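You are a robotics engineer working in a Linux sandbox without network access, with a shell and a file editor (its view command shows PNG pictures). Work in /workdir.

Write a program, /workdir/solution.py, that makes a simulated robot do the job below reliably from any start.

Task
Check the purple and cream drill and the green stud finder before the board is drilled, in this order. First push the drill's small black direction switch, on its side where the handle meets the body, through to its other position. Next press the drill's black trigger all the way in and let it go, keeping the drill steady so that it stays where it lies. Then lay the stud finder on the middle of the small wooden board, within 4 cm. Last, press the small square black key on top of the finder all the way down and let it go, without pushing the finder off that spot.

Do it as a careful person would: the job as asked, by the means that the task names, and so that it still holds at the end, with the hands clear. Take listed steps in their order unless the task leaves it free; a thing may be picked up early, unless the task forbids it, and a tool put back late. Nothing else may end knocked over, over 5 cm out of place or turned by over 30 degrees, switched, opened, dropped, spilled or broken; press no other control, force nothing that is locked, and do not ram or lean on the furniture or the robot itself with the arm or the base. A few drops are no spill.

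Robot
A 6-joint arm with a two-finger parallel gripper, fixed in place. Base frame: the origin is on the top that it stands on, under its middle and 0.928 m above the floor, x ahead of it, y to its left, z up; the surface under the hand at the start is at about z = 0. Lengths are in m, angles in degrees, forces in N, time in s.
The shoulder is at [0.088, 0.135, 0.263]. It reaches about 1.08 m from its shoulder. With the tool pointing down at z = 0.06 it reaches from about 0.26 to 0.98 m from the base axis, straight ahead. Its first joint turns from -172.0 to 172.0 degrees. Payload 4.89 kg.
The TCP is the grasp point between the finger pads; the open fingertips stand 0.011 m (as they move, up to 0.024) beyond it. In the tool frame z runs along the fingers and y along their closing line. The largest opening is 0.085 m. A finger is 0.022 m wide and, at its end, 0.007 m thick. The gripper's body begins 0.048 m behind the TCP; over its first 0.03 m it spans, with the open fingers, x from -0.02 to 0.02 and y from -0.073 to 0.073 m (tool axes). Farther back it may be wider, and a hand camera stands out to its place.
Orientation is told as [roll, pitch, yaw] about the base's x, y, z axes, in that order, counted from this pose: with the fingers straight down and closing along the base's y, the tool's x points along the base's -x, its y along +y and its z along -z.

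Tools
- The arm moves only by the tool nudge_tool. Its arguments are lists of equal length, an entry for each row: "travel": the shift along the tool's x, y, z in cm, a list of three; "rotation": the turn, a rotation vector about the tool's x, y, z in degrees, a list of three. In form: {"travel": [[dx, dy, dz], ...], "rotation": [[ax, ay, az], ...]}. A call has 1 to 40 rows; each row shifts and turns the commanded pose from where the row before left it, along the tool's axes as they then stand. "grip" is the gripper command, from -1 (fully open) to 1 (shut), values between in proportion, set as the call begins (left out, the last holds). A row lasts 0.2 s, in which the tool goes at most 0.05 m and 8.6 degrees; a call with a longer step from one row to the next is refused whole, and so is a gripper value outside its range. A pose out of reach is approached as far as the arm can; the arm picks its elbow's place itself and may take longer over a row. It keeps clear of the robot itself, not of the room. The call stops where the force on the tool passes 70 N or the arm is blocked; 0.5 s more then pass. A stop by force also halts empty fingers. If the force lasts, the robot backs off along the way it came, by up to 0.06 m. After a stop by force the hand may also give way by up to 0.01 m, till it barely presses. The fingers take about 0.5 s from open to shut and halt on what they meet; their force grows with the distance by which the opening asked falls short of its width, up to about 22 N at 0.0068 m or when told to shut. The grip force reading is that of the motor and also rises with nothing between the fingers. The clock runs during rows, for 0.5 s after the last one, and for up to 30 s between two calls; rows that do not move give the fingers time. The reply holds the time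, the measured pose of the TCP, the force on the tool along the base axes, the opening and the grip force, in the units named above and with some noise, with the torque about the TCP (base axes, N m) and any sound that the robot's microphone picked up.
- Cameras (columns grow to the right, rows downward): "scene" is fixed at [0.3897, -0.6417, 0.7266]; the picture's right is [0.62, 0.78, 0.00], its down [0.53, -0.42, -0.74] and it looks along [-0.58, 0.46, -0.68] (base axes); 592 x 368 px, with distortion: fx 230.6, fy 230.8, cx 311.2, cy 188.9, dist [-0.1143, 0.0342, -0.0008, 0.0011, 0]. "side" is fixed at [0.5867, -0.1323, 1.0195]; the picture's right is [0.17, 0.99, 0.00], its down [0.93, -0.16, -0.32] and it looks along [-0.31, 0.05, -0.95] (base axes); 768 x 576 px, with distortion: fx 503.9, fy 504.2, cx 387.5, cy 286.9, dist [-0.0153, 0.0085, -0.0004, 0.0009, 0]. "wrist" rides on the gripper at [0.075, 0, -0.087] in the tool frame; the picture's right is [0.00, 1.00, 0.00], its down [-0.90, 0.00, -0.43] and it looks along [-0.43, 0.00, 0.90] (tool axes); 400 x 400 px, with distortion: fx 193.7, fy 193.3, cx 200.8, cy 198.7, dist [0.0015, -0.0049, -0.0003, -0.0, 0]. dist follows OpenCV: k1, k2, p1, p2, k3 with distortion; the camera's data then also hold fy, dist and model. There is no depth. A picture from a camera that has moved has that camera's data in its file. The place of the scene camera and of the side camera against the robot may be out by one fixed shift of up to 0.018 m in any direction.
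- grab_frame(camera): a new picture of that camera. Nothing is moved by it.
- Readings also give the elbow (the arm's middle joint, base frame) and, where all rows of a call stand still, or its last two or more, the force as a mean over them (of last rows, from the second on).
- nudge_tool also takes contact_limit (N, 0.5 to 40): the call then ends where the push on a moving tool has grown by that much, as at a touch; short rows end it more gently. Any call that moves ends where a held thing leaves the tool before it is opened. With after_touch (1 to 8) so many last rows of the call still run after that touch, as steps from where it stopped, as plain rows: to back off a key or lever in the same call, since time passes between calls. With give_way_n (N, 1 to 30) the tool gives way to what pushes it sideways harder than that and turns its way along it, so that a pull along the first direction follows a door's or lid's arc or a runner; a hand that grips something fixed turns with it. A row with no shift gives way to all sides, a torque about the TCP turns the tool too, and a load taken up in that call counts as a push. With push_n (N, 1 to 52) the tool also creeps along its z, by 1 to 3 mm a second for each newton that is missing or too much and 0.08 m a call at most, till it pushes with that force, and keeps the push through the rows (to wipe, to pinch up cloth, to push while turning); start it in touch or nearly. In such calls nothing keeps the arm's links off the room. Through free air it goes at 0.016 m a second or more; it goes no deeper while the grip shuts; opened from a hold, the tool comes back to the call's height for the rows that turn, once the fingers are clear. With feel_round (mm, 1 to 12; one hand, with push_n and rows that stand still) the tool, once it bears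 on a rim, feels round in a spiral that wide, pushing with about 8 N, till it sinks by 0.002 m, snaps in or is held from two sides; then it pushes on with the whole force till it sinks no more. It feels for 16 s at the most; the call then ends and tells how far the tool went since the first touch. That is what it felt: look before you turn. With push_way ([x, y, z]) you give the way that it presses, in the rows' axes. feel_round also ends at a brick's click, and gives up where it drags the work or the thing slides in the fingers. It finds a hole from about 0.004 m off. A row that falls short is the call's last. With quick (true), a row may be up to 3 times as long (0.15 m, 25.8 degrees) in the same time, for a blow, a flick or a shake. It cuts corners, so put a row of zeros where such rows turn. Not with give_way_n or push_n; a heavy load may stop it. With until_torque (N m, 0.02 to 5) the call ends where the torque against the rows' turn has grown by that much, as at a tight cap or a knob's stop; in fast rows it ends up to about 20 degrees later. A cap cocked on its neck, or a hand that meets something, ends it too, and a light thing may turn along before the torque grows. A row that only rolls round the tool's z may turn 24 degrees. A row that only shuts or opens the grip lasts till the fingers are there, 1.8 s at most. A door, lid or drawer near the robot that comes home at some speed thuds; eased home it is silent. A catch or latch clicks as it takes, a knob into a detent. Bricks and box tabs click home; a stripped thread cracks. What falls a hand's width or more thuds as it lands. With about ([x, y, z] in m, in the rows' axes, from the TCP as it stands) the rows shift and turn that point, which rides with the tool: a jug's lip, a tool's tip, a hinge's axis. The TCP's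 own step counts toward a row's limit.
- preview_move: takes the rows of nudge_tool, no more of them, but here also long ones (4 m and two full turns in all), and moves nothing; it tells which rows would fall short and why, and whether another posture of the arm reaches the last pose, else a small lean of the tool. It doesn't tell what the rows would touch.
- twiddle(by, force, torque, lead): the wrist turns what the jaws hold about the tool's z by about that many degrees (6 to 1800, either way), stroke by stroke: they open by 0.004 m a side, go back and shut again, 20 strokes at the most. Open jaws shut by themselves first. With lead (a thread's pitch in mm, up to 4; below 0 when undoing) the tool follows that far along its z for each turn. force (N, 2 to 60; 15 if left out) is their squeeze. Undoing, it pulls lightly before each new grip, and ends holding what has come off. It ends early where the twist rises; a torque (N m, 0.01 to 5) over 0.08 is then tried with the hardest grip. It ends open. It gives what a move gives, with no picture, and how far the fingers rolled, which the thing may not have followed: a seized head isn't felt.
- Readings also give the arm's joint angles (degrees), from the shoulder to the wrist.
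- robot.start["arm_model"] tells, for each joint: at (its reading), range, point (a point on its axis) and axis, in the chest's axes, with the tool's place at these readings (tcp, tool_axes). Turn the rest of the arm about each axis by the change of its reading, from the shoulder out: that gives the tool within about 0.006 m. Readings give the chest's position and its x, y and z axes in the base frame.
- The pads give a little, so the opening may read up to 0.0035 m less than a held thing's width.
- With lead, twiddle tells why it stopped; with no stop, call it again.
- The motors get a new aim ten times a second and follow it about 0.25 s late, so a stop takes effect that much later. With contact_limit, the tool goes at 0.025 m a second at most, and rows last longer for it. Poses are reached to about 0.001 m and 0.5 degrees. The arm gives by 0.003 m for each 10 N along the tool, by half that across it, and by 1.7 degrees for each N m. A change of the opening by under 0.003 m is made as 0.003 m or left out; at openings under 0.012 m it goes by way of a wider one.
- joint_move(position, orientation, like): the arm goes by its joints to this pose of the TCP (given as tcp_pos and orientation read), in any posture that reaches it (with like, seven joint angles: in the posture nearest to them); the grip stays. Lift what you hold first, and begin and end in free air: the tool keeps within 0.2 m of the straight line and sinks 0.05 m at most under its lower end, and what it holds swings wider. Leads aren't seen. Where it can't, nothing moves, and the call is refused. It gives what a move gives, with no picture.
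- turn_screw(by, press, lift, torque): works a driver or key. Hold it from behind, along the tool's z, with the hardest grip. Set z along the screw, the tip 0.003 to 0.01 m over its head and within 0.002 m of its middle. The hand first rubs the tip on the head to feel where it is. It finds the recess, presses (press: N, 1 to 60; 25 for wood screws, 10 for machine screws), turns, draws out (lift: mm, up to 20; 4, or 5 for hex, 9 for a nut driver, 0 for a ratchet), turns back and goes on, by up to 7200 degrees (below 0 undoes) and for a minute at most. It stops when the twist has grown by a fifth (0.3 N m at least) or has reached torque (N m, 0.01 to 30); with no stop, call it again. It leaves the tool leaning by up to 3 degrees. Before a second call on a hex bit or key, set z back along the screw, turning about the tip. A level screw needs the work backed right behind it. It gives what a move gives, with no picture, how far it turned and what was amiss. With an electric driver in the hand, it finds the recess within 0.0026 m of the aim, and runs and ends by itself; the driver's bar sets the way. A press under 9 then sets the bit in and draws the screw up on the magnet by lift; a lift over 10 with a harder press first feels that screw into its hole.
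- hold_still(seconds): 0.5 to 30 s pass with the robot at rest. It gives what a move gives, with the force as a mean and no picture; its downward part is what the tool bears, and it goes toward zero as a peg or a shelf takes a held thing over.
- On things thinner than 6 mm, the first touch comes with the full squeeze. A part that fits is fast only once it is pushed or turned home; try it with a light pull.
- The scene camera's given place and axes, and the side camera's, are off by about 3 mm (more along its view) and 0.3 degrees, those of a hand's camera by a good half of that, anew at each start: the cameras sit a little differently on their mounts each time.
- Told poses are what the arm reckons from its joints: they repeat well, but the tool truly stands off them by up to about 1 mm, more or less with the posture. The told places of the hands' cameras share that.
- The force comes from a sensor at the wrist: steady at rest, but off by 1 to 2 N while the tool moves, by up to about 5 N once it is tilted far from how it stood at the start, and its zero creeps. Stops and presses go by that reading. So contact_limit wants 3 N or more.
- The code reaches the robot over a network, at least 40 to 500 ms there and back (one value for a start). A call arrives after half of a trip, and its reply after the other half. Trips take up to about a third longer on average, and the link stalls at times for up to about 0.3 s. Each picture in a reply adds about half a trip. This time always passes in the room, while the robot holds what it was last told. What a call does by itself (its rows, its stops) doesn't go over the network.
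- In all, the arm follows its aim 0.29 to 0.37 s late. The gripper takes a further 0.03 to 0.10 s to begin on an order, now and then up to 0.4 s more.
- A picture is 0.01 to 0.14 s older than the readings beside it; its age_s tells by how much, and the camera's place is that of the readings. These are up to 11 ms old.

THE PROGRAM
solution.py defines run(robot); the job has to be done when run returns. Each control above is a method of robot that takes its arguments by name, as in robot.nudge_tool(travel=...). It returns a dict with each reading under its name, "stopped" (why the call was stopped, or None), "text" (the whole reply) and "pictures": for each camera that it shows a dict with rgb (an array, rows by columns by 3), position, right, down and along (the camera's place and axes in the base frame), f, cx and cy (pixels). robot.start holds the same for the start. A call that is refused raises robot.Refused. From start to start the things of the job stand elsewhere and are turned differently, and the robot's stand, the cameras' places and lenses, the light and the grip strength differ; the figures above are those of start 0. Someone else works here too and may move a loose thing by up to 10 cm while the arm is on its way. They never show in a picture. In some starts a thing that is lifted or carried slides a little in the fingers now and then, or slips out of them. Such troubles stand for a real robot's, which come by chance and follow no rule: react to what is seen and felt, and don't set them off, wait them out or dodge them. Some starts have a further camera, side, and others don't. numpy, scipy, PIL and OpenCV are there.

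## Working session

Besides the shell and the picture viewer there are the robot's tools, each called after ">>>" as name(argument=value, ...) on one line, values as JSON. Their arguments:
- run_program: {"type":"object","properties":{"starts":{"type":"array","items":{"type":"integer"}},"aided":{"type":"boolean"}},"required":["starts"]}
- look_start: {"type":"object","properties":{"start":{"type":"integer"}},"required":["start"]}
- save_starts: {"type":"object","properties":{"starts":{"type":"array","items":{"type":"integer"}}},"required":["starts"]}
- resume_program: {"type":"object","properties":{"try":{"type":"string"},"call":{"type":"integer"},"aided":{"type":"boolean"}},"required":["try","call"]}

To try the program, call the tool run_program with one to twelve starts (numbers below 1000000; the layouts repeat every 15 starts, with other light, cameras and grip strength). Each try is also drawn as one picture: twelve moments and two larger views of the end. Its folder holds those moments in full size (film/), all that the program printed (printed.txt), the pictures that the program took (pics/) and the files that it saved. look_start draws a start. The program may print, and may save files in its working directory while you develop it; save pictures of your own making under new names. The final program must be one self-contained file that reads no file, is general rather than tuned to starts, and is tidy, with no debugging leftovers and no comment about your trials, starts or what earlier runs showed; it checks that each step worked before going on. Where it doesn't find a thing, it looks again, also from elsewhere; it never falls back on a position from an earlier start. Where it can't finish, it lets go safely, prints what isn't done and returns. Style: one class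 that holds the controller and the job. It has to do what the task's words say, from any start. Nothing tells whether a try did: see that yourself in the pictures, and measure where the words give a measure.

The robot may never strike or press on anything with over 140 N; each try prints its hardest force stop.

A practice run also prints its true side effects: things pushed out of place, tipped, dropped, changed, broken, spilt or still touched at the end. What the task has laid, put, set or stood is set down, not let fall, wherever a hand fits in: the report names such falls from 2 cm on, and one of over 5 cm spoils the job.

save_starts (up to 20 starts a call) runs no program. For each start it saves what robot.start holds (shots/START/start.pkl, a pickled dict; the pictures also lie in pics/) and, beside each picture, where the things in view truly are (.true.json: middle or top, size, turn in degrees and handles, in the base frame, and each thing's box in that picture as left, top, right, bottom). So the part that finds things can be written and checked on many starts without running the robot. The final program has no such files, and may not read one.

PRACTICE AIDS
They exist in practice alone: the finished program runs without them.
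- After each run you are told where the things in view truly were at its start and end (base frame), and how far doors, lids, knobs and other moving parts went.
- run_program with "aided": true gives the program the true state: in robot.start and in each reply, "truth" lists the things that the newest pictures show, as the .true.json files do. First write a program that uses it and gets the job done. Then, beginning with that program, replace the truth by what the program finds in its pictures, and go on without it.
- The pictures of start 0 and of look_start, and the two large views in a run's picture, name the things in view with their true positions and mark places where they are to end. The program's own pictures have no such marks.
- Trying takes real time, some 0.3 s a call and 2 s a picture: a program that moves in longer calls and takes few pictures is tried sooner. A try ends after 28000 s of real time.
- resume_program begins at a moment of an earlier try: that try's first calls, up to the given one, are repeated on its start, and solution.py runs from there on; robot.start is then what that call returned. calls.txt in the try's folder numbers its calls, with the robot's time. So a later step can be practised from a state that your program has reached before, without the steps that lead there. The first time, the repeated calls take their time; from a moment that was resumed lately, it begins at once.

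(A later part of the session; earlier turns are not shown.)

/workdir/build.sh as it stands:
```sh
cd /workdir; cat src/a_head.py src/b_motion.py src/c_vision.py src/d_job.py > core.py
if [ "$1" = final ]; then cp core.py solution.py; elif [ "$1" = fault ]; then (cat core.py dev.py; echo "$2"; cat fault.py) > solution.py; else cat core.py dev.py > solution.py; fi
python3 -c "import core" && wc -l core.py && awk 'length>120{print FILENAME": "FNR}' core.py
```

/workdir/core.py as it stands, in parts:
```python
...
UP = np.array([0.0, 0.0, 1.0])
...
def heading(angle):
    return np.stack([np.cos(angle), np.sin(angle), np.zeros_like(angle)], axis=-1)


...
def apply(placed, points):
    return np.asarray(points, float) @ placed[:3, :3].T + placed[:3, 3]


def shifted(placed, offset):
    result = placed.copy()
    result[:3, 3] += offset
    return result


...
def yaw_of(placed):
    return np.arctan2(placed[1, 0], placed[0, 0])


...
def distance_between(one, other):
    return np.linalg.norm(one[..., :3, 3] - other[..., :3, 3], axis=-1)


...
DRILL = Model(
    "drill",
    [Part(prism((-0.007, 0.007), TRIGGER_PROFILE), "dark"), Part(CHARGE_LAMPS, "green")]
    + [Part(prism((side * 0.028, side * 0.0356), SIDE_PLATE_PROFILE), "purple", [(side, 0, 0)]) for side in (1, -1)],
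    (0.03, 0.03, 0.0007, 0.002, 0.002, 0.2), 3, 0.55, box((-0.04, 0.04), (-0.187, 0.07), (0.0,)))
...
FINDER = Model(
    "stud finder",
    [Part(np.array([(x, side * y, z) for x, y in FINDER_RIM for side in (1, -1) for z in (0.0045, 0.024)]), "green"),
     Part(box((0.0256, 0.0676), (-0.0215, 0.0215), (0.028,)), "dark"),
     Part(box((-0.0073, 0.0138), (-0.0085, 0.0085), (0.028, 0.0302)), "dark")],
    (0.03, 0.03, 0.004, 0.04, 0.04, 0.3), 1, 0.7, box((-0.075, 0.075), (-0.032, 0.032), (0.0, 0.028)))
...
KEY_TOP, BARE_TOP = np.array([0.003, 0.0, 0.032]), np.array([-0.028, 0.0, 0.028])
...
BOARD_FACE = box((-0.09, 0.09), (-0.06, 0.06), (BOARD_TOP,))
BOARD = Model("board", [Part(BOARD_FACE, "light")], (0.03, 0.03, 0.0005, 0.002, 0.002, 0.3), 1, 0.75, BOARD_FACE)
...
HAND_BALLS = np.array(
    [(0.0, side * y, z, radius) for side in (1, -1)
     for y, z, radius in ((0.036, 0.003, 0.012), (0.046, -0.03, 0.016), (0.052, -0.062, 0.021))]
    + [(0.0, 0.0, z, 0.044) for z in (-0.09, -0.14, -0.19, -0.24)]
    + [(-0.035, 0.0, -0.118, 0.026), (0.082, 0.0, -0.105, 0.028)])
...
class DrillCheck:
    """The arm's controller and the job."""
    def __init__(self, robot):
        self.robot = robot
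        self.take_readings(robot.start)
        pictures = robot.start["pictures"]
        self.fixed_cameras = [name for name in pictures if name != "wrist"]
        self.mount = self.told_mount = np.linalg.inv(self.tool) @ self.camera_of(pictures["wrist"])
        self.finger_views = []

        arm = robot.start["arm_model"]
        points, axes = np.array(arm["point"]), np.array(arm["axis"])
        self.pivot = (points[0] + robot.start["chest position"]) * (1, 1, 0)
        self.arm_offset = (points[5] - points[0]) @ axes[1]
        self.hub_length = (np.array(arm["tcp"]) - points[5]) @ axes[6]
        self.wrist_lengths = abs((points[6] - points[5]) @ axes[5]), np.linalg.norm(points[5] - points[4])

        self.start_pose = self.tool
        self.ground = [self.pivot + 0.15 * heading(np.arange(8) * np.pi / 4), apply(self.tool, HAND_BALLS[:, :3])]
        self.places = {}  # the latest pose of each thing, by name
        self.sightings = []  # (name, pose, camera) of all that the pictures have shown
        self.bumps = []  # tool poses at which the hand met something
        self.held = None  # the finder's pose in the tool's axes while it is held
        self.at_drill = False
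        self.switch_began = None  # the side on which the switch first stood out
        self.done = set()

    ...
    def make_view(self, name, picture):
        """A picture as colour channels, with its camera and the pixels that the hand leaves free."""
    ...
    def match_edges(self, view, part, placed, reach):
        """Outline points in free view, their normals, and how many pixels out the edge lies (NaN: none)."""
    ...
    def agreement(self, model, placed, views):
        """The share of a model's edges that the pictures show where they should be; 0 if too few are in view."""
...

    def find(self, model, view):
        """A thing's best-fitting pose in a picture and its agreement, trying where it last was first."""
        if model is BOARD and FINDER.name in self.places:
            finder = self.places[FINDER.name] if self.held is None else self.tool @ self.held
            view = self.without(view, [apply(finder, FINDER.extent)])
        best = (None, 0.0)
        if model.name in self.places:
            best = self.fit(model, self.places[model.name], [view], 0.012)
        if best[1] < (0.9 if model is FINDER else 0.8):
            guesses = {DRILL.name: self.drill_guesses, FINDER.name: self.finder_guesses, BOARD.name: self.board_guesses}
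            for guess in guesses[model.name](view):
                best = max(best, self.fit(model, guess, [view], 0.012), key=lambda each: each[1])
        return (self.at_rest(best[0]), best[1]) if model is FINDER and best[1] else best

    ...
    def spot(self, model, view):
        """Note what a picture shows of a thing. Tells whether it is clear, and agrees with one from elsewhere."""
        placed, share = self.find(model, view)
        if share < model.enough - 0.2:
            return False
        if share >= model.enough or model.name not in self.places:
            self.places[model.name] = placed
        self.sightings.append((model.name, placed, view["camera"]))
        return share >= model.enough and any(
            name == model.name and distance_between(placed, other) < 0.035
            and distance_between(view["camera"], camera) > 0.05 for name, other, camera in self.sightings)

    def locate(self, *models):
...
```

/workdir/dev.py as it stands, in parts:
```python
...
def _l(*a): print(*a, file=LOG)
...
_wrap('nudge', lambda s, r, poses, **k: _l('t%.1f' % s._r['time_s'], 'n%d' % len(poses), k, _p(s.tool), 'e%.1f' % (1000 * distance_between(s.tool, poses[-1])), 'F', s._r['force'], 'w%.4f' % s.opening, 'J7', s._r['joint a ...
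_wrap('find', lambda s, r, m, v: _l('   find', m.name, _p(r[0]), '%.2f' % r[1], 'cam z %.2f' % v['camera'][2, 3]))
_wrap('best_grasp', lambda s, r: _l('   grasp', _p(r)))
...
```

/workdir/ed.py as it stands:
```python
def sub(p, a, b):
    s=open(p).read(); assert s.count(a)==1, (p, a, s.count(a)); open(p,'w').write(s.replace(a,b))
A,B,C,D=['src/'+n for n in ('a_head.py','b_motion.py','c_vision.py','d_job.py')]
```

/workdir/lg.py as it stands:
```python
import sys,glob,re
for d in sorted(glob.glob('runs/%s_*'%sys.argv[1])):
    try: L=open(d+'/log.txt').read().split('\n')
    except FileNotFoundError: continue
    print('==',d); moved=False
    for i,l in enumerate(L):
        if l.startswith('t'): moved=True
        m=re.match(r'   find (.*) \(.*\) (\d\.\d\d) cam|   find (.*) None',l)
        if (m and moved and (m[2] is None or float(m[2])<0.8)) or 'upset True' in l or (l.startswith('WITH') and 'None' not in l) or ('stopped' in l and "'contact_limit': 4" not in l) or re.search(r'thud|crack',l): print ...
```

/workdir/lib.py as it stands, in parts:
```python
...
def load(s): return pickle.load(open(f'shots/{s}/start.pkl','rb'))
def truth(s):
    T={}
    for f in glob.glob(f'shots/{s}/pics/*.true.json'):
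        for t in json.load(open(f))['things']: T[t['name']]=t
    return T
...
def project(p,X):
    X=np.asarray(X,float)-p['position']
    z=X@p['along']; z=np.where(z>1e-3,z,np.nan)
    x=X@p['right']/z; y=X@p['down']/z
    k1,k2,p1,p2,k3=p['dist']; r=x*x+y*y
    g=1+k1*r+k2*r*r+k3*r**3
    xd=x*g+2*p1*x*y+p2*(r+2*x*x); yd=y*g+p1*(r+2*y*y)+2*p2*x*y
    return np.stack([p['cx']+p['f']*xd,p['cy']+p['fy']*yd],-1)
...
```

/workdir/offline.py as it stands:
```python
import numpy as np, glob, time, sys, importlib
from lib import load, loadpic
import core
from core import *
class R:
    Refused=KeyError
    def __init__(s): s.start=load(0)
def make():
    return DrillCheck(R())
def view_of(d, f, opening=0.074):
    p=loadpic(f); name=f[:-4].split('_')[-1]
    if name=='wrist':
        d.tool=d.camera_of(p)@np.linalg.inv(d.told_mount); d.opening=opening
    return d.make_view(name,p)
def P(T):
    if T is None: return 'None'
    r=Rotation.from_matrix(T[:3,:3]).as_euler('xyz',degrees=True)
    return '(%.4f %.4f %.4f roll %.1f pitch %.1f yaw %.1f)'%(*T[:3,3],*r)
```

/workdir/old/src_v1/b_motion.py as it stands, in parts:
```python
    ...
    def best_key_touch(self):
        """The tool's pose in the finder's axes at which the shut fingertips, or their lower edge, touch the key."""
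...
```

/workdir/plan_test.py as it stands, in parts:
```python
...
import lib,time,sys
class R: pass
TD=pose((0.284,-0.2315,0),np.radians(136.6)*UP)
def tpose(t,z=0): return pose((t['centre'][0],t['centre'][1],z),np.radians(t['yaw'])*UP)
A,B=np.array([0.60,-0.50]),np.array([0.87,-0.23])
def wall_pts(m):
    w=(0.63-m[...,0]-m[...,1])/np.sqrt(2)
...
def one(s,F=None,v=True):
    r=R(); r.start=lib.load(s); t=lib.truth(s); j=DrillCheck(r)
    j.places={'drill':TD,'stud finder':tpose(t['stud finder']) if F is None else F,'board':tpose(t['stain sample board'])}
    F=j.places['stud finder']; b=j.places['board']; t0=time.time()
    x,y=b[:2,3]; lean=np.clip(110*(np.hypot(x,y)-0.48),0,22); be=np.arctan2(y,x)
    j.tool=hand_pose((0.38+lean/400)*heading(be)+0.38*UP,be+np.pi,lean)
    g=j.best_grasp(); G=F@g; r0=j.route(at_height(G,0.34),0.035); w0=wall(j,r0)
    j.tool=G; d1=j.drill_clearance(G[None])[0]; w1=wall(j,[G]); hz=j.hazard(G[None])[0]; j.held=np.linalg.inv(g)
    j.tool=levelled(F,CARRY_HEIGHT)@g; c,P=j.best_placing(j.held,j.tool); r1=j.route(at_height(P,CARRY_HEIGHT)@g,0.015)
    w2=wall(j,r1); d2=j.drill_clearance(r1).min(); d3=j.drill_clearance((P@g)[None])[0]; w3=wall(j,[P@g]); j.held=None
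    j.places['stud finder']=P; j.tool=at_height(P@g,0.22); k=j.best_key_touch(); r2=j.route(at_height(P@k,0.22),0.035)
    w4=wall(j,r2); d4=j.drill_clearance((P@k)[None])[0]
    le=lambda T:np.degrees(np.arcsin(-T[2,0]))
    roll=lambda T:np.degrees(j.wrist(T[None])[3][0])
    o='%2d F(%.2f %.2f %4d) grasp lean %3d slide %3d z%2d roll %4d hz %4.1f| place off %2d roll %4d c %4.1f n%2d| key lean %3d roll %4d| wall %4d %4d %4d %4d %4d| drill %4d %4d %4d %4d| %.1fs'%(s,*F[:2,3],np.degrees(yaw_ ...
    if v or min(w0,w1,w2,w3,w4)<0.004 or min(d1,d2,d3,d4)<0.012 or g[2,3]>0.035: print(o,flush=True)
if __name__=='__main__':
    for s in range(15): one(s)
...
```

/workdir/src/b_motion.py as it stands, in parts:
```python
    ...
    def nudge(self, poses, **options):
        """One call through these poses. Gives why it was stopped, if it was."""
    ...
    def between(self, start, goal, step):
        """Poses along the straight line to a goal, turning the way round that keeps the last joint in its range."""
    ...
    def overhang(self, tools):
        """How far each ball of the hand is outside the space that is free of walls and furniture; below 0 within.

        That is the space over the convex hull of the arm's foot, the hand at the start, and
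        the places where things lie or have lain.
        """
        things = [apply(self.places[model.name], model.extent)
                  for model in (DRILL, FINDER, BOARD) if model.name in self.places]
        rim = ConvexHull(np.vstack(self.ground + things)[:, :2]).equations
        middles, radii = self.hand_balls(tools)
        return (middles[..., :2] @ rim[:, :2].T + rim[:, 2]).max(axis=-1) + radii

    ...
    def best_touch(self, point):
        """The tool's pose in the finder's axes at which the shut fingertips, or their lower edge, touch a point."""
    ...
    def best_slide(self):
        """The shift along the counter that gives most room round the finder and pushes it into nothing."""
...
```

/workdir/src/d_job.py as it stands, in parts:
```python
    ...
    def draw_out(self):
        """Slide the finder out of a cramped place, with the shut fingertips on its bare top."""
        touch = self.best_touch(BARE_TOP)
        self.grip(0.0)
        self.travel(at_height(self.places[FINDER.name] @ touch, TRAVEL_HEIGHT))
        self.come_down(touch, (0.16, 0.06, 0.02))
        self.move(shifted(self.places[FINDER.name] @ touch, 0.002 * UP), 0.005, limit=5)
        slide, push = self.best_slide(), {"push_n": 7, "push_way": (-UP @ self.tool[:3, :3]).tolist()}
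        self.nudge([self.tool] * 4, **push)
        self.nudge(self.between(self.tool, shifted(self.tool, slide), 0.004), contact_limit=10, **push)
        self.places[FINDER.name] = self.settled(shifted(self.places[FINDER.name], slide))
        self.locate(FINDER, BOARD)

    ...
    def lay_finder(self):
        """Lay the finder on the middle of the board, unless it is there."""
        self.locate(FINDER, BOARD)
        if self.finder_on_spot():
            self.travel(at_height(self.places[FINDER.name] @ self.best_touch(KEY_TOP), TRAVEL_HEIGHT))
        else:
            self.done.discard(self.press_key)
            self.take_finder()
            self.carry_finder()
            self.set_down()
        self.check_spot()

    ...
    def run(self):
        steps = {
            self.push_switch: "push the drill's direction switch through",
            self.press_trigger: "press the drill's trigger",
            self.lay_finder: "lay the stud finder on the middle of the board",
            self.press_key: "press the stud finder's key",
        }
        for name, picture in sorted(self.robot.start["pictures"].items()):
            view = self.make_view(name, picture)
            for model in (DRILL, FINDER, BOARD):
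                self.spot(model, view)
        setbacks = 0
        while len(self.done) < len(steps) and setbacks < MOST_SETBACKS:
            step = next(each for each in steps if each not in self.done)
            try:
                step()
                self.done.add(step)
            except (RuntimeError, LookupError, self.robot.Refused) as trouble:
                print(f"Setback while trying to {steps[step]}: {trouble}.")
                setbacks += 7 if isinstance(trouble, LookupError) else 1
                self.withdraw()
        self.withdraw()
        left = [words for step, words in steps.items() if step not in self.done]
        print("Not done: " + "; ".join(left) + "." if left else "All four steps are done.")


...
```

>>> run_program(starts=[28,35,41,30,39,32])

```text
start 28: the program ran to its end; ended at 247 s after 146 calls; force stops 0; side effects: none; picture: runs/015_start28/film.png
truly, at the start (base frame, m): cordless drill direction switch middle [0.281, -0.228, 0.087], slid to 0.004 (shut -0.004, open 0.004); cordless drill trigger middle [0.301, -0.213, 0.1], slid to -0.0 (shut 0.0, open 0.008); stud finder middle [0.453, -0.504, 0.014], turned 8.0 degrees; stain sample board middle [0.477, -0.23, 0.009], turned 40.0 degrees; stud finder key middle [0.456, -0.504, 0.029], slid to -0.0 (shut 0.0, open 0.003); cordless drill battery middle [0.384, -0.126, 0.055], turned 137.0 degrees; cordless drill chuck middle [0.276, -0.24, 0.173], turned to -0.0 degrees (shut 0.0, open 360.0); cordless drill middle [0.308, -0.205, 0.067], turned 137.0 degrees
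truly, at the end (base frame, m): cordless drill direction switch middle [0.287, -0.234, 0.087], slid to -0.004 (shut -0.004, open 0.004); cordless drill trigger middle [0.301, -0.213, 0.1], slid to -0.0 (shut 0.0, open 0.008); stud finder middle [0.477, -0.23, 0.032], turned 100.0 degrees; stain sample board middle [0.477, -0.23, 0.009], turned 40.0 degrees; stud finder key middle [0.476, -0.227, 0.047], slid to -0.0 (shut 0.0, open 0.003); cordless drill chuck middle [0.276, -0.24, 0.173], turned to -17689.6 degrees (shut 0.0, open 360.0); cordless drill battery middle [0.384, -0.126, 0.055], turned 137.0 degrees; cordless drill middle [0.308, -0.206, 0.067], turned 137.0 degrees
truly, parts that move: cordless drill direction switch slides from -4 (shut) to 4 (open) mm: 4 at the start, -4 to 4 on the way, -4 at the end; cordless drill trigger slides from 0 (shut) to 8 (open) mm: -0 at the start, -0 to 8 on the way, -0 at the end; stud finder key slides from 0 (shut) to 3 (open) mm: -0 at the start, -0 to 3 on the way, -0 at the end; cordless drill chuck turns from 0 (shut) to 360 (open) degrees: -0 at the start, -17689.6 to -0 on the way, -17689.6 at the end; phone side key slides from 0 (shut) to 1 (open) mm: -0 at the start, -0 to -0 on the way, -0 at the end
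FAULT drop 0.104
Setback while trying to lay the stud finder on the middle of the board: the stud finder has been moved.
Setback while trying to lay the stud finder on the middle of the board: the move was stopped: injected: the held thing left the tool.
All four steps are done.

start 35: the program ran to its end; ended at 184 s after 111 calls; force stops 0; side effects: none; picture: runs/015_start35/film.png
truly, at the start (base frame, m): cordless drill direction switch middle [0.281, -0.228, 0.087], slid to 0.004 (shut -0.004, open 0.004); cordless drill trigger middle [0.301, -0.213, 0.1], slid to -0.0 (shut 0.0, open 0.008); stud finder middle [0.504, -0.476, 0.014], turned 129.0 degrees; stain sample board middle [0.462, -0.298, 0.009], turned 41.0 degrees; stud finder key middle [0.502, -0.474, 0.029], slid to -0.0 (shut 0.0, open 0.003); cordless drill battery middle [0.384, -0.126, 0.055], turned 137.0 degrees; cordless drill chuck middle [0.276, -0.24, 0.173], turned to -0.0 degrees (shut 0.0, open 360.0); phone side key middle [0.408, 0.116, 0.007], slid to -0.0 (shut 0.0, open 0.001); phone middle [0.369, 0.142, 0.006], turned -65.0 degrees
truly, at the end (base frame, m): cordless drill direction switch middle [0.287, -0.234, 0.087], slid to -0.004 (shut -0.004, open 0.004); cordless drill trigger middle [0.301, -0.213, 0.1], slid to -0.0 (shut 0.0, open 0.008); stud finder middle [0.468, -0.304, 0.032], turned -94.0 degrees; stain sample board middle [0.462, -0.298, 0.009], turned 41.0 degrees; stud finder key middle [0.468, -0.307, 0.047], slid to -0.0 (shut 0.0, open 0.003); cordless drill chuck middle [0.276, -0.24, 0.173], turned to -16003.7 degrees (shut 0.0, open 360.0); cordless drill middle [0.308, -0.206, 0.067], turned 137.0 degrees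; cordless drill battery middle [0.384, -0.126, 0.055], turned 137.0 degrees
truly, parts that move: cordless drill direction switch slides from -4 (shut) to 4 (open) mm: 4 at the start, -4 to 4 on the way, -4 at the end; cordless drill trigger slides from 0 (shut) to 8 (open) mm: -0 at the start, -0 to 8 on the way, -0 at the end; stud finder key slides from 0 (shut) to 3 (open) mm: -0 at the start, -0 to 3 on the way, -0 at the end; cordless drill chuck turns from 0 (shut) to 360 (open) degrees: -0 at the start, -16003.7 to -0 on the way, -16003.7 at the end; phone side key slides from 0 (shut) to 1 (open) mm: -0 at the start, -0 to -0 on the way, -0 at the end
FAULT none 0.074
All four steps are done.

start 41: the program ran to its end; ended at 178 s after 112 calls; force stops 0; side effects: none; picture: runs/015_start41/film.png
truly, at the start (base frame, m): cordless drill direction switch middle [0.281, -0.228, 0.087], slid to 0.004 (shut -0.004, open 0.004); cordless drill trigger middle [0.301, -0.213, 0.1], slid to -0.0 (shut 0.0, open 0.008); stud finder middle [0.422, -0.44, 0.014], turned -41.0 degrees; stain sample board middle [0.484, -0.261, 0.009], turned -99.0 degrees; stud finder key middle [0.424, -0.442, 0.029], slid to -0.0 (shut 0.0, open 0.003); cordless drill chuck middle [0.276, -0.24, 0.173], turned to -0.0 degrees (shut 0.0, open 360.0); cordless drill battery middle [0.384, -0.126, 0.055], turned 137.0 degrees; cordless drill middle [0.308, -0.205, 0.067], turned 137.0 degrees
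truly, at the end (base frame, m): cordless drill direction switch middle [0.287, -0.234, 0.087], slid to -0.004 (shut -0.004, open 0.004); cordless drill trigger middle [0.301, -0.213, 0.1], slid to -0.0 (shut 0.0, open 0.008); stud finder middle [0.475, -0.26, 0.032], turned 81.0 degrees; stain sample board middle [0.485, -0.261, 0.009], turned -99.0 degrees; stud finder key middle [0.475, -0.257, 0.047], slid to -0.0 (shut 0.0, open 0.003); cordless drill chuck middle [0.276, -0.24, 0.173], turned to -21241.9 degrees (shut 0.0, open 360.0); cordless drill middle [0.308, -0.206, 0.067], turned 137.0 degrees; cordless drill battery middle [0.384, -0.126, 0.055], turned 137.0 degrees
truly, parts that move: cordless drill direction switch slides from -4 (shut) to 4 (open) mm: 4 at the start, -4 to 4 on the way, -4 at the end; cordless drill trigger slides from 0 (shut) to 8 (open) mm: -0 at the start, -0 to 8 on the way, -0 at the end; stud finder key slides from 0 (shut) to 3 (open) mm: -0 at the start, -0 to 3 on the way, -0 at the end; cordless drill chuck turns from 0 (shut) to 360 (open) degrees: -0 at the start, -21241.9 to -0 on the way, -21241.9 at the end; phone side key slides from 0 (shut) to 1 (open) mm: -0 at the start, -0 to -0 on the way, -0 at the end
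FAULT none 0.07
All four steps are done.

start 30: the program ran to its end; ended at 168 s after 109 calls; force stops 0; side effects: none; picture: runs/015_start30/film.png
truly, at the start (base frame, m): cordless drill direction switch middle [0.281, -0.229, 0.087], slid to 0.004 (shut -0.004, open 0.004); cordless drill trigger middle [0.301, -0.213, 0.1], slid to -0.0 (shut 0.0, open 0.008); stud finder middle [0.593, -0.228, 0.014], turned 40.0 degrees; stain sample board middle [0.489, -0.091, 0.009], turned 109.0 degrees; stud finder key middle [0.595, -0.226, 0.029], slid to -0.0 (shut 0.0, open 0.003); cordless drill chuck middle [0.276, -0.24, 0.173], turned to -0.0 degrees (shut 0.0, open 360.0)
truly, at the end (base frame, m): cordless drill direction switch middle [0.287, -0.234, 0.087], slid to -0.004 (shut -0.004, open 0.004); cordless drill trigger middle [0.301, -0.214, 0.1], slid to -0.0 (shut 0.0, open 0.008); stud finder middle [0.509, -0.091, 0.032], turned -27.0 degrees; stain sample board middle [0.489, -0.091, 0.009], turned 109.0 degrees; stud finder key middle [0.512, -0.092, 0.047], slid to -0.0 (shut 0.0, open 0.003); cordless drill battery middle [0.384, -0.126, 0.055], turned 137.0 degrees; cordless drill chuck middle [0.276, -0.24, 0.173], turned to -16770.7 degrees (shut 0.0, open 360.0); cordless drill middle [0.308, -0.206, 0.067], turned 137.0 degrees; phone side key middle [0.354, 0.062, 0.007], slid to -0.0 (shut 0.0, open 0.001); phone middle [0.315, 0.087, 0.006], turned -65.0 degrees
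truly, parts that move: cordless drill direction switch slides from -4 (shut) to 4 (open) mm: 4 at the start, -4 to 4 on the way, -4 at the end; cordless drill trigger slides from 0 (shut) to 8 (open) mm: -0 at the start, -0 to 8 on the way, -0 at the end; stud finder key slides from 0 (shut) to 3 (open) mm: -0 at the start, -0 to 3 on the way, -0 at the end; cordless drill chuck turns from 0 (shut) to 360 (open) degrees: -0 at the start, -16770.7 to -0 on the way, -16770.7 at the end; phone side key slides from 0 (shut) to 1 (open) mm: -0 at the start, -0 to -0 on the way, -0 at the end
FAULT none 0.089
All four steps are done.

start 39: the program ran to its end; ended at 265 s after 166 calls; force stops 0; side effects: none; picture: runs/015_start39/film.png
truly, at the start (base frame, m): cordless drill direction switch middle [0.281, -0.228, 0.087], slid to 0.004 (shut -0.004, open 0.004); cordless drill trigger middle [0.301, -0.213, 0.1], slid to -0.0 (shut 0.0, open 0.008); stud finder middle [0.338, -0.392, 0.014], turned 53.0 degrees; stain sample board middle [0.528, -0.193, 0.009], turned 49.0 degrees; stud finder key middle [0.34, -0.389, 0.029], slid to -0.0 (shut 0.0, open 0.003); cordless drill chuck middle [0.276, -0.24, 0.173], turned to -0.0 degrees (shut 0.0, open 360.0); cordless drill middle [0.308, -0.205, 0.067], turned 137.0 degrees
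truly, at the end (base frame, m): cordless drill direction switch middle [0.287, -0.234, 0.087], slid to -0.004 (shut -0.004, open 0.004); cordless drill trigger middle [0.301, -0.213, 0.1], slid to -0.0 (shut 0.0, open 0.008); stud finder middle [0.527, -0.193, 0.032], turned -160.0 degrees; stain sample board middle [0.528, -0.193, 0.009], turned 49.0 degrees; stud finder key middle [0.524, -0.194, 0.047], slid to -0.0 (shut 0.0, open 0.003); cordless drill chuck middle [0.276, -0.24, 0.173], turned to -20325.8 degrees (shut 0.0, open 360.0); cordless drill battery middle [0.384, -0.126, 0.055], turned 137.0 degrees; cordless drill middle [0.308, -0.206, 0.067], turned 137.0 degrees
truly, parts that move: cordless drill direction switch slides from -4 (shut) to 4 (open) mm: 4 at the start, -4 to 4 on the way, -4 at the end; cordless drill trigger slides from 0 (shut) to 8 (open) mm: -0 at the start, -0 to 8 on the way, -0 at the end; stud finder key slides from 0 (shut) to 3 (open) mm: -0 at the start, -0 to 3 on the way, -0 at the end; cordless drill chuck turns from 0 (shut) to 360 (open) degrees: -0 at the start, -20325.8 to -0 on the way, -20325.8 at the end; phone side key slides from 0 (shut) to 1 (open) mm: -0 at the start, -0 to -0 on the way, -0 at the end
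FAULT drop 0.078
Setback while trying to lay the stud finder on the middle of the board: the move was stopped: stopped in row 4: the held thing left the tool; the commanded pose is now the measured one.
Setback while trying to lay the stud finder on the middle of the board: the move was stopped: injected: the held thing left the tool.
All four steps are done.

start 32: the program ran to its end; ended at 183 s after 109 calls; force stops 0; side effects: none; picture: runs/015_start32/film.png
truly, at the start (base frame, m): cordless drill direction switch middle [0.281, -0.229, 0.087], slid to 0.004 (shut -0.004, open 0.004); cordless drill trigger middle [0.301, -0.213, 0.1], slid to -0.0 (shut 0.0, open 0.008); stud finder middle [0.46, -0.515, 0.014], turned -30.0 degrees; stain sample board middle [0.621, -0.31, 0.009], turned 161.0 degrees; stud finder key middle [0.462, -0.516, 0.029], slid to -0.0 (shut 0.0, open 0.003); cordless drill chuck middle [0.276, -0.24, 0.173], turned to -0.0 degrees (shut 0.0, open 360.0); cordless drill middle [0.308, -0.206, 0.067], turned 137.0 degrees; cordless drill battery middle [0.384, -0.126, 0.055], turned 137.0 degrees
truly, at the end (base frame, m): cordless drill direction switch middle [0.287, -0.234, 0.087], slid to -0.004 (shut -0.004, open 0.004); cordless drill trigger middle [0.301, -0.214, 0.1], slid to -0.0 (shut 0.0, open 0.008); stud finder middle [0.621, -0.309, 0.032], turned 10.0 degrees; stain sample board middle [0.621, -0.31, 0.009], turned 161.0 degrees; stud finder key middle [0.624, -0.309, 0.047], slid to -0.0 (shut 0.0, open 0.003); cordless drill chuck middle [0.276, -0.24, 0.173], turned to -21756.6 degrees (shut 0.0, open 360.0); cordless drill battery middle [0.384, -0.126, 0.055], turned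 137.0 degrees; cordless drill middle [0.308, -0.206, 0.067], turned 137.0 degrees
truly, parts that move: cordless drill direction switch slides from -4 (shut) to 4 (open) mm: 4 at the start, -4 to 4 on the way, -4 at the end; cordless drill trigger slides from 0 (shut) to 8 (open) mm: -0 at the start, -0 to 8 on the way, -0 at the end; stud finder key slides from 0 (shut) to 3 (open) mm: -0 at the start, -0 to 3 on the way, -0 at the end; cordless drill chuck turns from 0 (shut) to 360 (open) degrees: -0 at the start, -21756.6 to -0 on the way, -21756.6 at the end
FAULT none 0.108
All four steps are done.
```

```bash
cd /workdir && python3 lg.py 015 | cut -c1-200; grep -A4 "SLIDE OUT" runs/015_start{28,35,39}/log.txt | cut -c10-230; echo; grep -B9 -A12 -m1 "row 4: the held" runs/015_start39/log.txt | cut -c1-170
```

```text
== runs/015_start28
  76 WITHDRAW the stud finder has been moved
  110 WITHDRAW the move was stopped: injected: the held thing left the tool
  137 t178.9 n15 {'contact_limit': 10, 'push_n': 7, 'push_way': [-0.21643961393810282, -0.11898055335677346, 0.9690188447296784]} (0.4779 -0.3711 0.0597 y158.5 t14.1) e54.2 F [0.4, -1.0, 0.2] w0.0000 
  161    find board (0.4759 -0.2322 -0.0001 y40.2 t0.0) 0.00 cam z 0.14
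== runs/015_start30
  65    find board (0.1685 0.3642 -0.0000 y137.0 t0.0) 0.54 cam z 0.73
  84 t95.7 n8 {'contact_limit': 10, 'push_n': 7, 'push_way': [0.2096185629038218, 0.0, 0.9777832367586063]} (0.5677 -0.2542 0.0534 y129.8 t12.1) e22.2 F [-1.0, -0.5, 0.9] w0.0000 J7 10.8  stopped in r
== runs/015_start32
  12    find drill (0.2847 -0.2319 -0.0000 y137.5 t0.0) 0.73 cam z 0.47
  81 t103.2 n15 {'contact_limit': 10, 'push_n': 7, 'push_way': [0.2130303862749766, -0.00170526535583726, 0.9770440863101318]} (0.4343 -0.5035 0.0535 y59.4 t12.2) e59.5 F [-0.1, 0.5, 0.1] w0.0000 J7 5
  109    find board (0.6177 -0.3139 0.0001 y158.6 t0.0) 0.00 cam z 0.16
== runs/015_start35
  111    find board (0.4207 -0.2887 0.0000 y138.3 t0.0) 0.41 cam z 0.15
== runs/015_start39
  13    find drill (0.2850 -0.2335 0.0000 y138.1 t0.0) 0.73 cam z 0.47
  89 t112.9 n6 {'contact_limit': 8} (0.4171 -0.2896 0.0697 y121.0 t12.0) e25.4 F [0.2, -0.5, 0.5] w0.0464 J7 2.7  stopped in row 4: the held thing left the tool; the commanded pose is now the measured
  90 WITHDRAW the move was stopped: stopped in row 4: the held thing left the tool; the commanded pose is now the measured one
  128 WITHDRAW the move was stopped: injected: the held thing left the tool
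  186    find board (0.4610 -0.2634 0.0000 y131.3 t0.0) 0.25 cam z 0.15
== runs/015_start41
  80 t98.3 n8 {'contact_limit': 10, 'push_n': 7, 'push_way': [0.2096185629038218, -1.3877787807814457e-17, 0.9777832367586061]} (0.4078 -0.4233 0.0535 y63.7 t12.0) e21.0 F [1.4, -0.2, 1.7] w0.0000 J7 
  109    find board (0.4793 -0.2601 -0.0000 y80.7 t0.0) 0.00 cam z 0.14
  113    upset True (0.4679 -0.2675 0.0444 y75.8 t0.3) in hand (0.0015 0.0000 0.0259 y180.0 t12.0)
start28/log.txt:   SLIDE OUT [ 0.03  -0.052  0.   ]
start28/log.txt-t177.5 n4 {'push_n': 7, 'push_way': [-0.21643961393810282, -0.11898055335677346, 0.9690188447296784]} (0.4744 -0.3664 0.0609 y158.5 t14.3) e1.8 F [-0.7, 0.3, 8.4] w0.0000 J7 -32.8  
start28/log.txt-t178.9 n15 {'contact_limit': 10, 'push_n': 7, 'push_way': [-0.21643961393810282, -0.11898055335677346, 0.9690188447296784]} (0.4779 -0.3711 0.0597 y158.5 t14.1) e54.2 F [0.4, -1.0, 0.2] w0.0000 J7 -32.9  s
start28/log.txt-t181.5 n9 {} (0.4779 -0.3715 0.3400 y158.6 t14.0) e0.4 F [0.3, -0.8, 0.3] w0.0000 J7 -32.9  
start28/log.txt-t183.1 n1 {'grip': -1.0} (0.4779 -0.3716 0.3399 y158.6 t14.1) e0.1 F [0.3, -0.9, -0.3] w0.0853 J7 -32.9  

start35/log.txt:   SLIDE OUT [0.021 0.021 0.   ]
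start35/log.txt-t99.0 n4 {'push_n': 7, 'push_way': [-0.001745328365898309, 0.0, 0.9999984769132878]} (0.5210 -0.4990 0.0517 y159.0 t0.1) e2.0 F [-0.8, 0.4, 4.9] w0.0000 J7 -37.7  
start35/log.txt-t101.5 n8 {'contact_limit': 10, 'push_n': 7, 'push_way': [-0.001745328365898309, 0.0, 0.9999984769132878]} (0.5414 -0.4784 0.0517 y159.0 t0.2) e1.0 F [-2.0, -2.1, 5.9] w0.0000 J7 -35.2  
start35/log.txt-t104.1 n9 {} (0.5413 -0.4775 0.3372 y159.0 t0.1) e2.9 F [-0.1, 0.1, -1.7] w0.0000 J7 -35.2  
start35/log.txt-t105.7 n1 {'grip': -1.0} (0.5414 -0.4777 0.3368 y159.0 t0.1) e0.5 F [-0.1, -0.1, -1.8] w0.0851 J7 -35.2  

start39/log.txt:   SLIDE OUT [-0.03  -0.052  0.   ]
start39/log.txt-t182.7 n4 {'push_n': 7, 'push_way': [0.001745328365898302, -0.15471015066213448, 0.9879583610208452]} (0.4796 -0.2902 0.0682 y144.4 t9.0) e2.4 F [-1.6, 1.1, 8.4] w0.0000 J7 -18.8  
start39/log.txt-t186.5 n15 {'contact_limit': 10, 'push_n': 7, 'push_way': [0.001745328365898302, -0.15471015066213448, 0.9879583610208452]} (0.4498 -0.3412 0.0577 y144.4 t8.9) e10.5 F [0.1, -0.2, 0.2] w0.0000 J7 -24.8  
start39/log.txt-t189.2 n9 {} (0.4492 -0.3406 0.3396 y144.4 t8.9) e0.9 F [-0.1, -0.8, 0.2] w0.0000 J7 -24.8  
start39/log.txt-t190.6 n1 {'grip': -1.0} (0.4491 -0.3408 0.3400 y144.4 t8.9) e0.5 F [0.0, -0.5, 0.3] w0.0851 J7 -24.9  

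   find stud finder (0.3379 -0.3913 0.0000 y52.6 t0.0) 0.84 cam z 0.12
t102.9 n1 {'grip': -0.08235294117647052} (0.3428 -0.3844 0.0256 y52.7 t12.2) e0.3 F [0.1, -0.9, 0.6] w0.0611 J7 51.5  
t104.7 n5 {} (0.3428 -0.3840 0.0695 y52.7 t11.7) e0.4 F [0.3, -0.8, -1.9] w0.0611 J7 51.8  
   route 31 to (0.5112 -0.1894 0.0696 y-161.1 t12.0) over 0.022 gap 0.028
   upset False (0.3378 -0.3905 0.0439 y52.7 t0.3) in hand (-0.0133 -0.0000 0.0234 y-0.0 t12.0)
t107.9 n6 {'contact_limit': 8} (0.3639 -0.3469 0.0694 y77.2 t11.7) e0.6 F [-0.1, -0.6, -1.1] w0.0611 J7 33.0  
   upset False (0.3621 -0.3549 0.0438 y77.2 t0.3) in hand (-0.0133 -0.0000 0.0234 y-0.0 t12.0)
t111.0 n6 {'contact_limit': 8} (0.3996 -0.3102 0.0702 y106.0 t11.7) e1.2 F [0.1, -0.9, -1.0] w0.0611 J7 12.9  
   upset False (0.4018 -0.3181 0.0446 y106.0 t0.3) in hand (-0.0133 -0.0000 0.0234 y-0.0 t12.0)
t112.9 n6 {'contact_limit': 8} (0.4171 -0.2896 0.0697 y121.0 t12.0) e25.4 F [0.2, -0.5, 0.5] w0.0464 J7 2.7  stopped in row 4: the held thing left the tool; the commanded
WITHDRAW the move was stopped: stopped in row 4: the held thing left the tool; the commanded pose is now the measured one
t114.2 n1 {'grip': np.float64(-0.7411764705882351)} (0.4173 -0.2893 0.0696 y121.1 t12.0) e0.4 F [-0.3, -0.5, 0.2] w0.0742 J7 2.6  
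t116.6 n8 {} (0.4167 -0.2898 0.3407 y121.1 t11.9) e1.0 F [0.0, -0.4, 0.6] w0.0742 J7 2.6  
t117.8 n1 {'grip': -1.0} (0.4168 -0.2900 0.3407 y121.1 t12.0) e0.2 F [-0.1, -0.7, 0.0] w0.0851 J7 2.6  
   route 8 to (0.3505 -0.1815 0.3800 y152.6 t5.9) over -0.029 gap 0.083
t120.3 n8 {} (0.3506 -0.1812 0.3791 y152.5 t5.8) e0.9 F [0.1, 0.0, -0.1] w0.0851 J7 -29.5  
   find stud finder (0.4077 -0.3086 0.0000 y112.1 t0.0) 1.00 cam z 0.46
   find board (0.5255 -0.1927 -0.0000 y49.3 t0.0) 0.95 cam z 0.46
   find stud finder (0.3968 -0.3049 0.0000 y112.4 t0.0) 1.00 cam z 0.56
   route 6 to (0.2182 -0.3180 0.3800 y124.5 t2.2) over -0.124 gap 0.102
t122.9 n6 {} (0.2183 -0.3183 0.3798 y124.5 t2.3) e0.4 F [0.5, 0.0, 0.3] w0.0851 J7 -31.3  
   find stud finder (0.4087 -0.3084 0.0000 y112.3 t0.0) 0.98 cam z 0.46
```

```bash
cd /workdir && grep -h "contact_limit': 10" runs/015_start32/log.txt | cut -c190-400; python3 - <<'E'
from ed import *
sub(D,'''        slide, push = self.best_slide(), {"push_n": 7, "push_way": (-UP @ self.tool[:3, :3]).tolist()}
        self.nudge([self.tool] * 4, **push)
        self.nudge(self.between(self.tool, shifted(self.tool, slide), 0.004), contact_limit=10, **push)
''','''        slide = self.best_slide()
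        rows = [self.tool] * 4 + list(self.between(self.tool, shifted(self.tool, slide), 0.004))
        self.nudge(rows, push_n=7, push_way=(-UP @ self.tool[:3, :3]).tolist(), contact_limit=25)
''')
E
sh build.sh; cat > t12.py <<'E'
from offline import *
import lib, collections
from multiprocessing import Pool
def one(s):
    r=R(); r.start=load(s); t=lib.truth(s); out=[]
    for cam,p in sorted(r.start['pictures'].items()):
        d=DrillCheck(r); v=d.make_view(cam,p)
        for m,c in ((DRILL,(0.284,-0.2315)),(FINDER,t['stud finder']['centre'][:2]),(BOARD,t['stain sample board']['centre'][:2])):
            T,sh=d.find(m,v); e=9 if T is None else np.linalg.norm(T[:2,3]-c)
            ang=0
            if m is FINDER and T is not None: ang=abs((np.degrees(yaw_of(T))-t['stud finder']['yaw']+180)%360-180)
            if sh>=m.enough: d.places[m.name]=T
            out.append((s,cam,m.name,sh,e,ang,m.enough))
    return out
if __name__=='__main__':
    ss=sorted(int(x.split('/')[1]) for x in glob.glob('shots/*'))
    res=sum(Pool(4).map(one,ss),[])
    for cam in ('scene','side','wrist'):
        for n in ('drill','stud finder','board'):
            a=[r for r in res if r[1]==cam and r[2]==n]; good=[r for r in a if r[4]<0.04 and r[5]<20]; bad=[r for r in a if r not in good]
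            print(cam,n,len(a),'good',len(good),'clear',sum(r[3]>=r[6] for r in good),'weak',sum(r[6]>r[3]>=r[6]-0.2 for r in good),'| wrong top',[(r[0],round(float(r[3]),2)) for r in sorted(bad,key=lambda r:-r[3])[:5]])
E
nproc; OMP_NUM_THREADS=1 timeout 560 python3 t12.py
```

```text
0 J7 58.4  stopped in row 3: the force on the tool changed by as much as was asked; the commanded pose now lies on the row's line, as far along as the tool got
982 core.py
2
scene drill 60 good 59 clear 29 weak 24 | wrong top [(40, 0.21)]
scene stud finder 60 good 60 clear 60 weak 0 | wrong top []
scene board 60 good 55 clear 53 weak 1 | wrong top [(13, 0.71), (53, 0.63), (15, 0.44), (0, 0.4), (45, 0.33)]
side drill 60 good 45 clear 33 weak 11 | wrong top [(51, 0.49), (25, 0.46), (27, 0.28), (53, 0.25), (49, 0.24)]
side stud finder 60 good 60 clear 59 weak 0 | wrong top []
side board 60 good 59 clear 57 weak 2 | wrong top [(43, 0.53)]
wrist drill 60 good 42 clear 23 weak 15 | wrong top [(57, 0.25), (1, 0.17), (38, 0.14), (9, 0.0), (11, 0.0)]
wrist stud finder 60 good 55 clear 54 weak 0 | wrong top [(26, 0.31), (19, 0.0), (28, 0.0), (30, 0.0), (52, 0.0)]
wrist board 60 good 43 clear 42 weak 1 | wrong top [(39, 0.86), (50, 0.73), (53, 0.72), (11, 0.7), (19, 0.69)]
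```

```bash
cd /workdir && cat > t13.py <<'E'
from offline import *
import lib
ims=[]
for s,cam in ((39,'wrist'),(50,'wrist'),(53,'wrist'),(11,'wrist'),(13,'scene'),(53,'scene')):
    r=R(); r.start=load(s); t=lib.truth(s); d=DrillCheck(r); p=r.start['pictures'][cam]; v=d.make_view(cam,p)
    T,sh=d.find(FINDER,v)
    if sh>0.7: d.places[FINDER.name]=T
    T,sh=d.find(BOARD,v); im=p['rgb'][:,:,::-1].copy()
    px=d.project(v,apply(T,BOARD_FACE))[[0,1,3,2]]
    cv2.polylines(im,[px.astype(np.int32)],True,(0,0,255),1)
    n=len(d.match_edges(v,BOARD.parts[0],T,0.004)[2])
    print(s,cam,P(T),sh,n,t['stain sample board']['centre'])
    if cam=='scene': im=np.pad(im[:,192:],((0,32),(0,0),(0,0)))
    ims.append(im)
cv2.imwrite('v/a.png',np.vstack([np.hstack(ims[:3]),np.hstack(ims[3:])]))
E
python3 t13.py
```

```text
39 wrist (0.1428 -0.3993 0.0001 roll -0.0 pitch -0.0 yaw 135.2) 0.8571428571428571 64 [0.528, -0.193, 0.009]
50 wrist (0.1804 -0.4807 -0.0000 roll -0.0 pitch 0.0 yaw 45.4) 0.734375 64 [0.462, -0.298, 0.009]
53 wrist (0.4279 0.0408 -0.0000 roll 0.0 pitch 0.0 yaw 46.6) 0.7187499999999999 64 [0.573, -0.142, 0.009]
11 wrist (0.0819 -0.3843 0.0000 roll -0.0 pitch 0.0 yaw 134.7) 0.703125 64 [0.484, -0.261, 0.009]
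13 scene (0.6132 -0.1196 0.0000 roll -0.0 pitch -0.0 yaw 135.3) 0.7142857142857143 49 [0.477, -0.23, 0.009]
53 scene (0.4252 0.0255 0.0000 roll -0.0 pitch -0.0 yaw 37.7) 0.631578947368421 57 [0.573, -0.142, 0.009]
```

View /workdir/v/a.png

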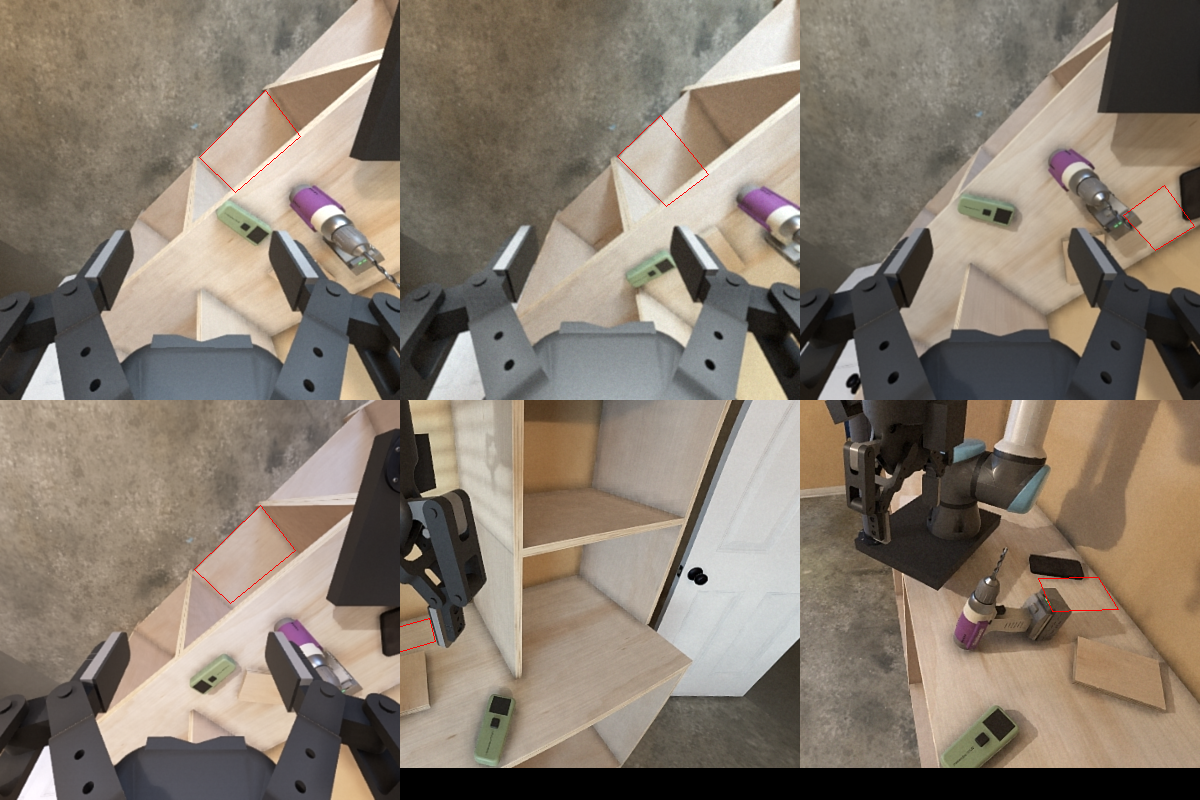

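```bash
cd /workdir && python3 - <<'E'
from ed import *
sub(B,'''        things = [apply(self.places[model.name], model.extent)
                  for model in (DRILL, FINDER, BOARD) if model.name in self.places]
        rim = ConvexHull(np.vstack(self.ground + things)[:, :2]).equations
''','''        rim = ConvexHull(np.vstack([*self.ground, *self.footprints.values()])[:, :2]).equations
''')
sub(A,'''        self.start_pose = self.tool
        self.ground = [self.pivot + 0.15 * heading(np.arange(8) * np.pi / 4), apply(self.tool, HAND_BALLS[:, :3])]
''','''        self.start_pose = self.tool
        # Points that are known to be in free space, and the corners of each thing as confirmed from afar.
        self.ground = [self.pivot + 0.15 * heading(np.arange(8) * np.pi / 4), apply(self.tool, HAND_BALLS[:, :3])]
        self.footprints = {}
''')
sub(C,'''    def find(self, model, view):
        """A thing's best-fitting pose in a picture and its agreement, trying where it last was first."""''','''    def find(self, model, view, sure=0.8):
        """A thing's best-fitting pose in a picture and its agreement. A sure fit where it last was ends the search."""''')
sub(C,'''        if best[1] < (0.9 if model is FINDER else 0.8):''','''        if best[1] < sure:''')
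sub(C,'''        placed, share = self.find(model, view)
        if share < model.enough - 0.2:''','''        placed, share = self.find(model, view, sure=0.92)
        if share < model.enough - 0.2:''')
sub(C,'''        return share >= model.enough and any(
            name == model.name and distance_between(placed, other) < 0.035
            and distance_between(view["camera"], camera) > 0.05 for name, other, camera in self.sightings)
''','''        confirmed = share >= model.enough and any(
            name == model.name and distance_between(placed, other) < 0.035
            and distance_between(view["camera"], camera) > 0.05 for name, other, camera in self.sightings)
        if confirmed:
            self.footprints[model.name] = apply(placed, model.extent)
        return confirmed
''')
s=open('dev.py').read().replace("lambda s, r, m, v: _l('   find'","lambda s, r, m, v, **k: _l('   find'"); open('dev.py','w').write(s)
for f in ('plan_test.py','plan_test2.py'):
    s=open(f).read()
    s=s.replace("best_key_touch()","best_touch(KEY_TOP)")
    s=s.replace("class R: pass","class R: pass\n_ov=DrillCheck.overhang\ndef _ov2(j,t):\n    j.footprints={m.name:apply(j.places[m.name],m.extent) for m in (DRILL,FINDER,BOARD)}; return _ov(j,t)\nDrillCheck.overhang=_ov2")
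    open(f,'w').write(s)
E
sh build.sh; python3 plan_test.py 0 | cut -c1-200
```

```text
985 core.py
 0 F(0.59 -0.23   40) grasp lean   0 slide   0 z23 roll  -76 hz 18.0| place off 19 roll   -2 c  9.8 n14| key lean   0 roll  -17| wall  124  124   74   80   85| drill   96   18   22   41| 0.5s
 1 F(0.53 -0.41   63) grasp lean   0 slide  12 z23 roll   64 hz  2.3| place off 10 roll   25 c  3.1 n15| key lean   0 roll   24| wall   49   49   42   42   61| drill  122  133  167  181| 0.4s
 2 F(0.46 -0.52  -29) grasp lean   0 slide   0 z23 roll  -34 hz 17.5| place off  0 roll  -51 c  0.5 n18| key lean   0 roll  -51| wall   85   88   38   56   54| drill  160  130  155  168| 0.4s
 3 F(0.44 -0.45  -86) grasp lean   0 slide -12 z23 roll   23 hz  0.3| place off  0 roll  -48 c  1.2 n22| key lean   0 roll  -47| wall  104  104   60   60   63| drill   92   83  174  190| 0.4s
 4 F(0.44 -0.53  148) grasp lean   0 slide   0 z23 roll  -33 hz 17.5| place off 10 roll  -46 c  3.3 n23| key lean   0 roll  -47| wall  100  109   50   54   56| drill  162  128  173  183| 0.4s
 5 F(0.50 -0.48  129) grasp lean   0 slide  12 z23 roll   -8 hz  1.8| place off  9 roll -138 c  2.1 n28| key lean   0 roll  -78| wall   56   56   36  142  158| drill  143   30   34   45| 0.4s
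 6 F(0.49 -0.29  131) grasp lean   0 slide   0 z23 roll    0 hz  2.0| place off 10 roll  -27 c  3.4 n17| key lean   0 roll  -27| wall  164  164   16   16   31| drill   32   52  210  214| 0.4s
 7 F(0.43 -0.53  -46) grasp lean   0 slide   0 z23 roll  -20 hz 16.3| place off  0 roll  -55 c  0.7 n17| key lean   0 roll  -54| wall  102  108   75  133  131| drill  158   75   67   79| 0.4s
 8 F(0.39 -0.44   73) grasp lean   0 slide  12 z23 roll   40 hz  4.0| place off  0 roll   17 c  0.5 n23| key lean   0 roll   17| wall  143  143   67   67   67| drill   66   28   61   79| 0.4s
 9 F(0.34 -0.39   53) grasp lean -12 slide   8 z25 roll   51 hz  6.9| place off 10 roll   43 c  1.5 n18| key lean   0 roll   32| wall  206  213  144  144  144| drill   36   33   40   36| 0.4s
10 F(0.39 -0.45    8) grasp lean   0 slide -12 z23 roll  -76 hz  4.5| place off 10 roll  -87 c  2.3 n19| key lean   0 roll  -86| wall  170  170  128  128  129| drill   70   42   79   93| 0.4s
11 F(0.42 -0.44  -40) grasp lean   0 slide   0 z23 roll  -23 hz  1.1| place off 10 roll  -24 c 10.3 n14| key lean   0 roll  -23| wall  131  131  120  168  182| drill   83   30   20   39| 0.5s
12 F(0.37 -0.43   43) grasp lean   0 slide  12 z23 roll   67 hz  6.8| place off  0 roll  -33 c  1.4 n25| key lean   0 roll  -32| wall  170  170  108  108  126| drill   56   30   73   91| 0.4s
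13 F(0.45 -0.50    8) grasp lean  12 slide  -3 z25 roll  -76 hz 16.3| place off  0 roll -149 c  1.2 n20| key lean  12 roll -134| wall  115  115   73  163  189| drill  122   30   30   39| 0.5s
14 F(0.56 -0.36  144) grasp lean   0 slide  12 z23 roll  -12 hz  6.5| place off 10 roll  -11 c  2.1 n14| key lean   0 roll  -10| wall   75   75   45   45   41| drill  112  110  132  150| 0.4s
```

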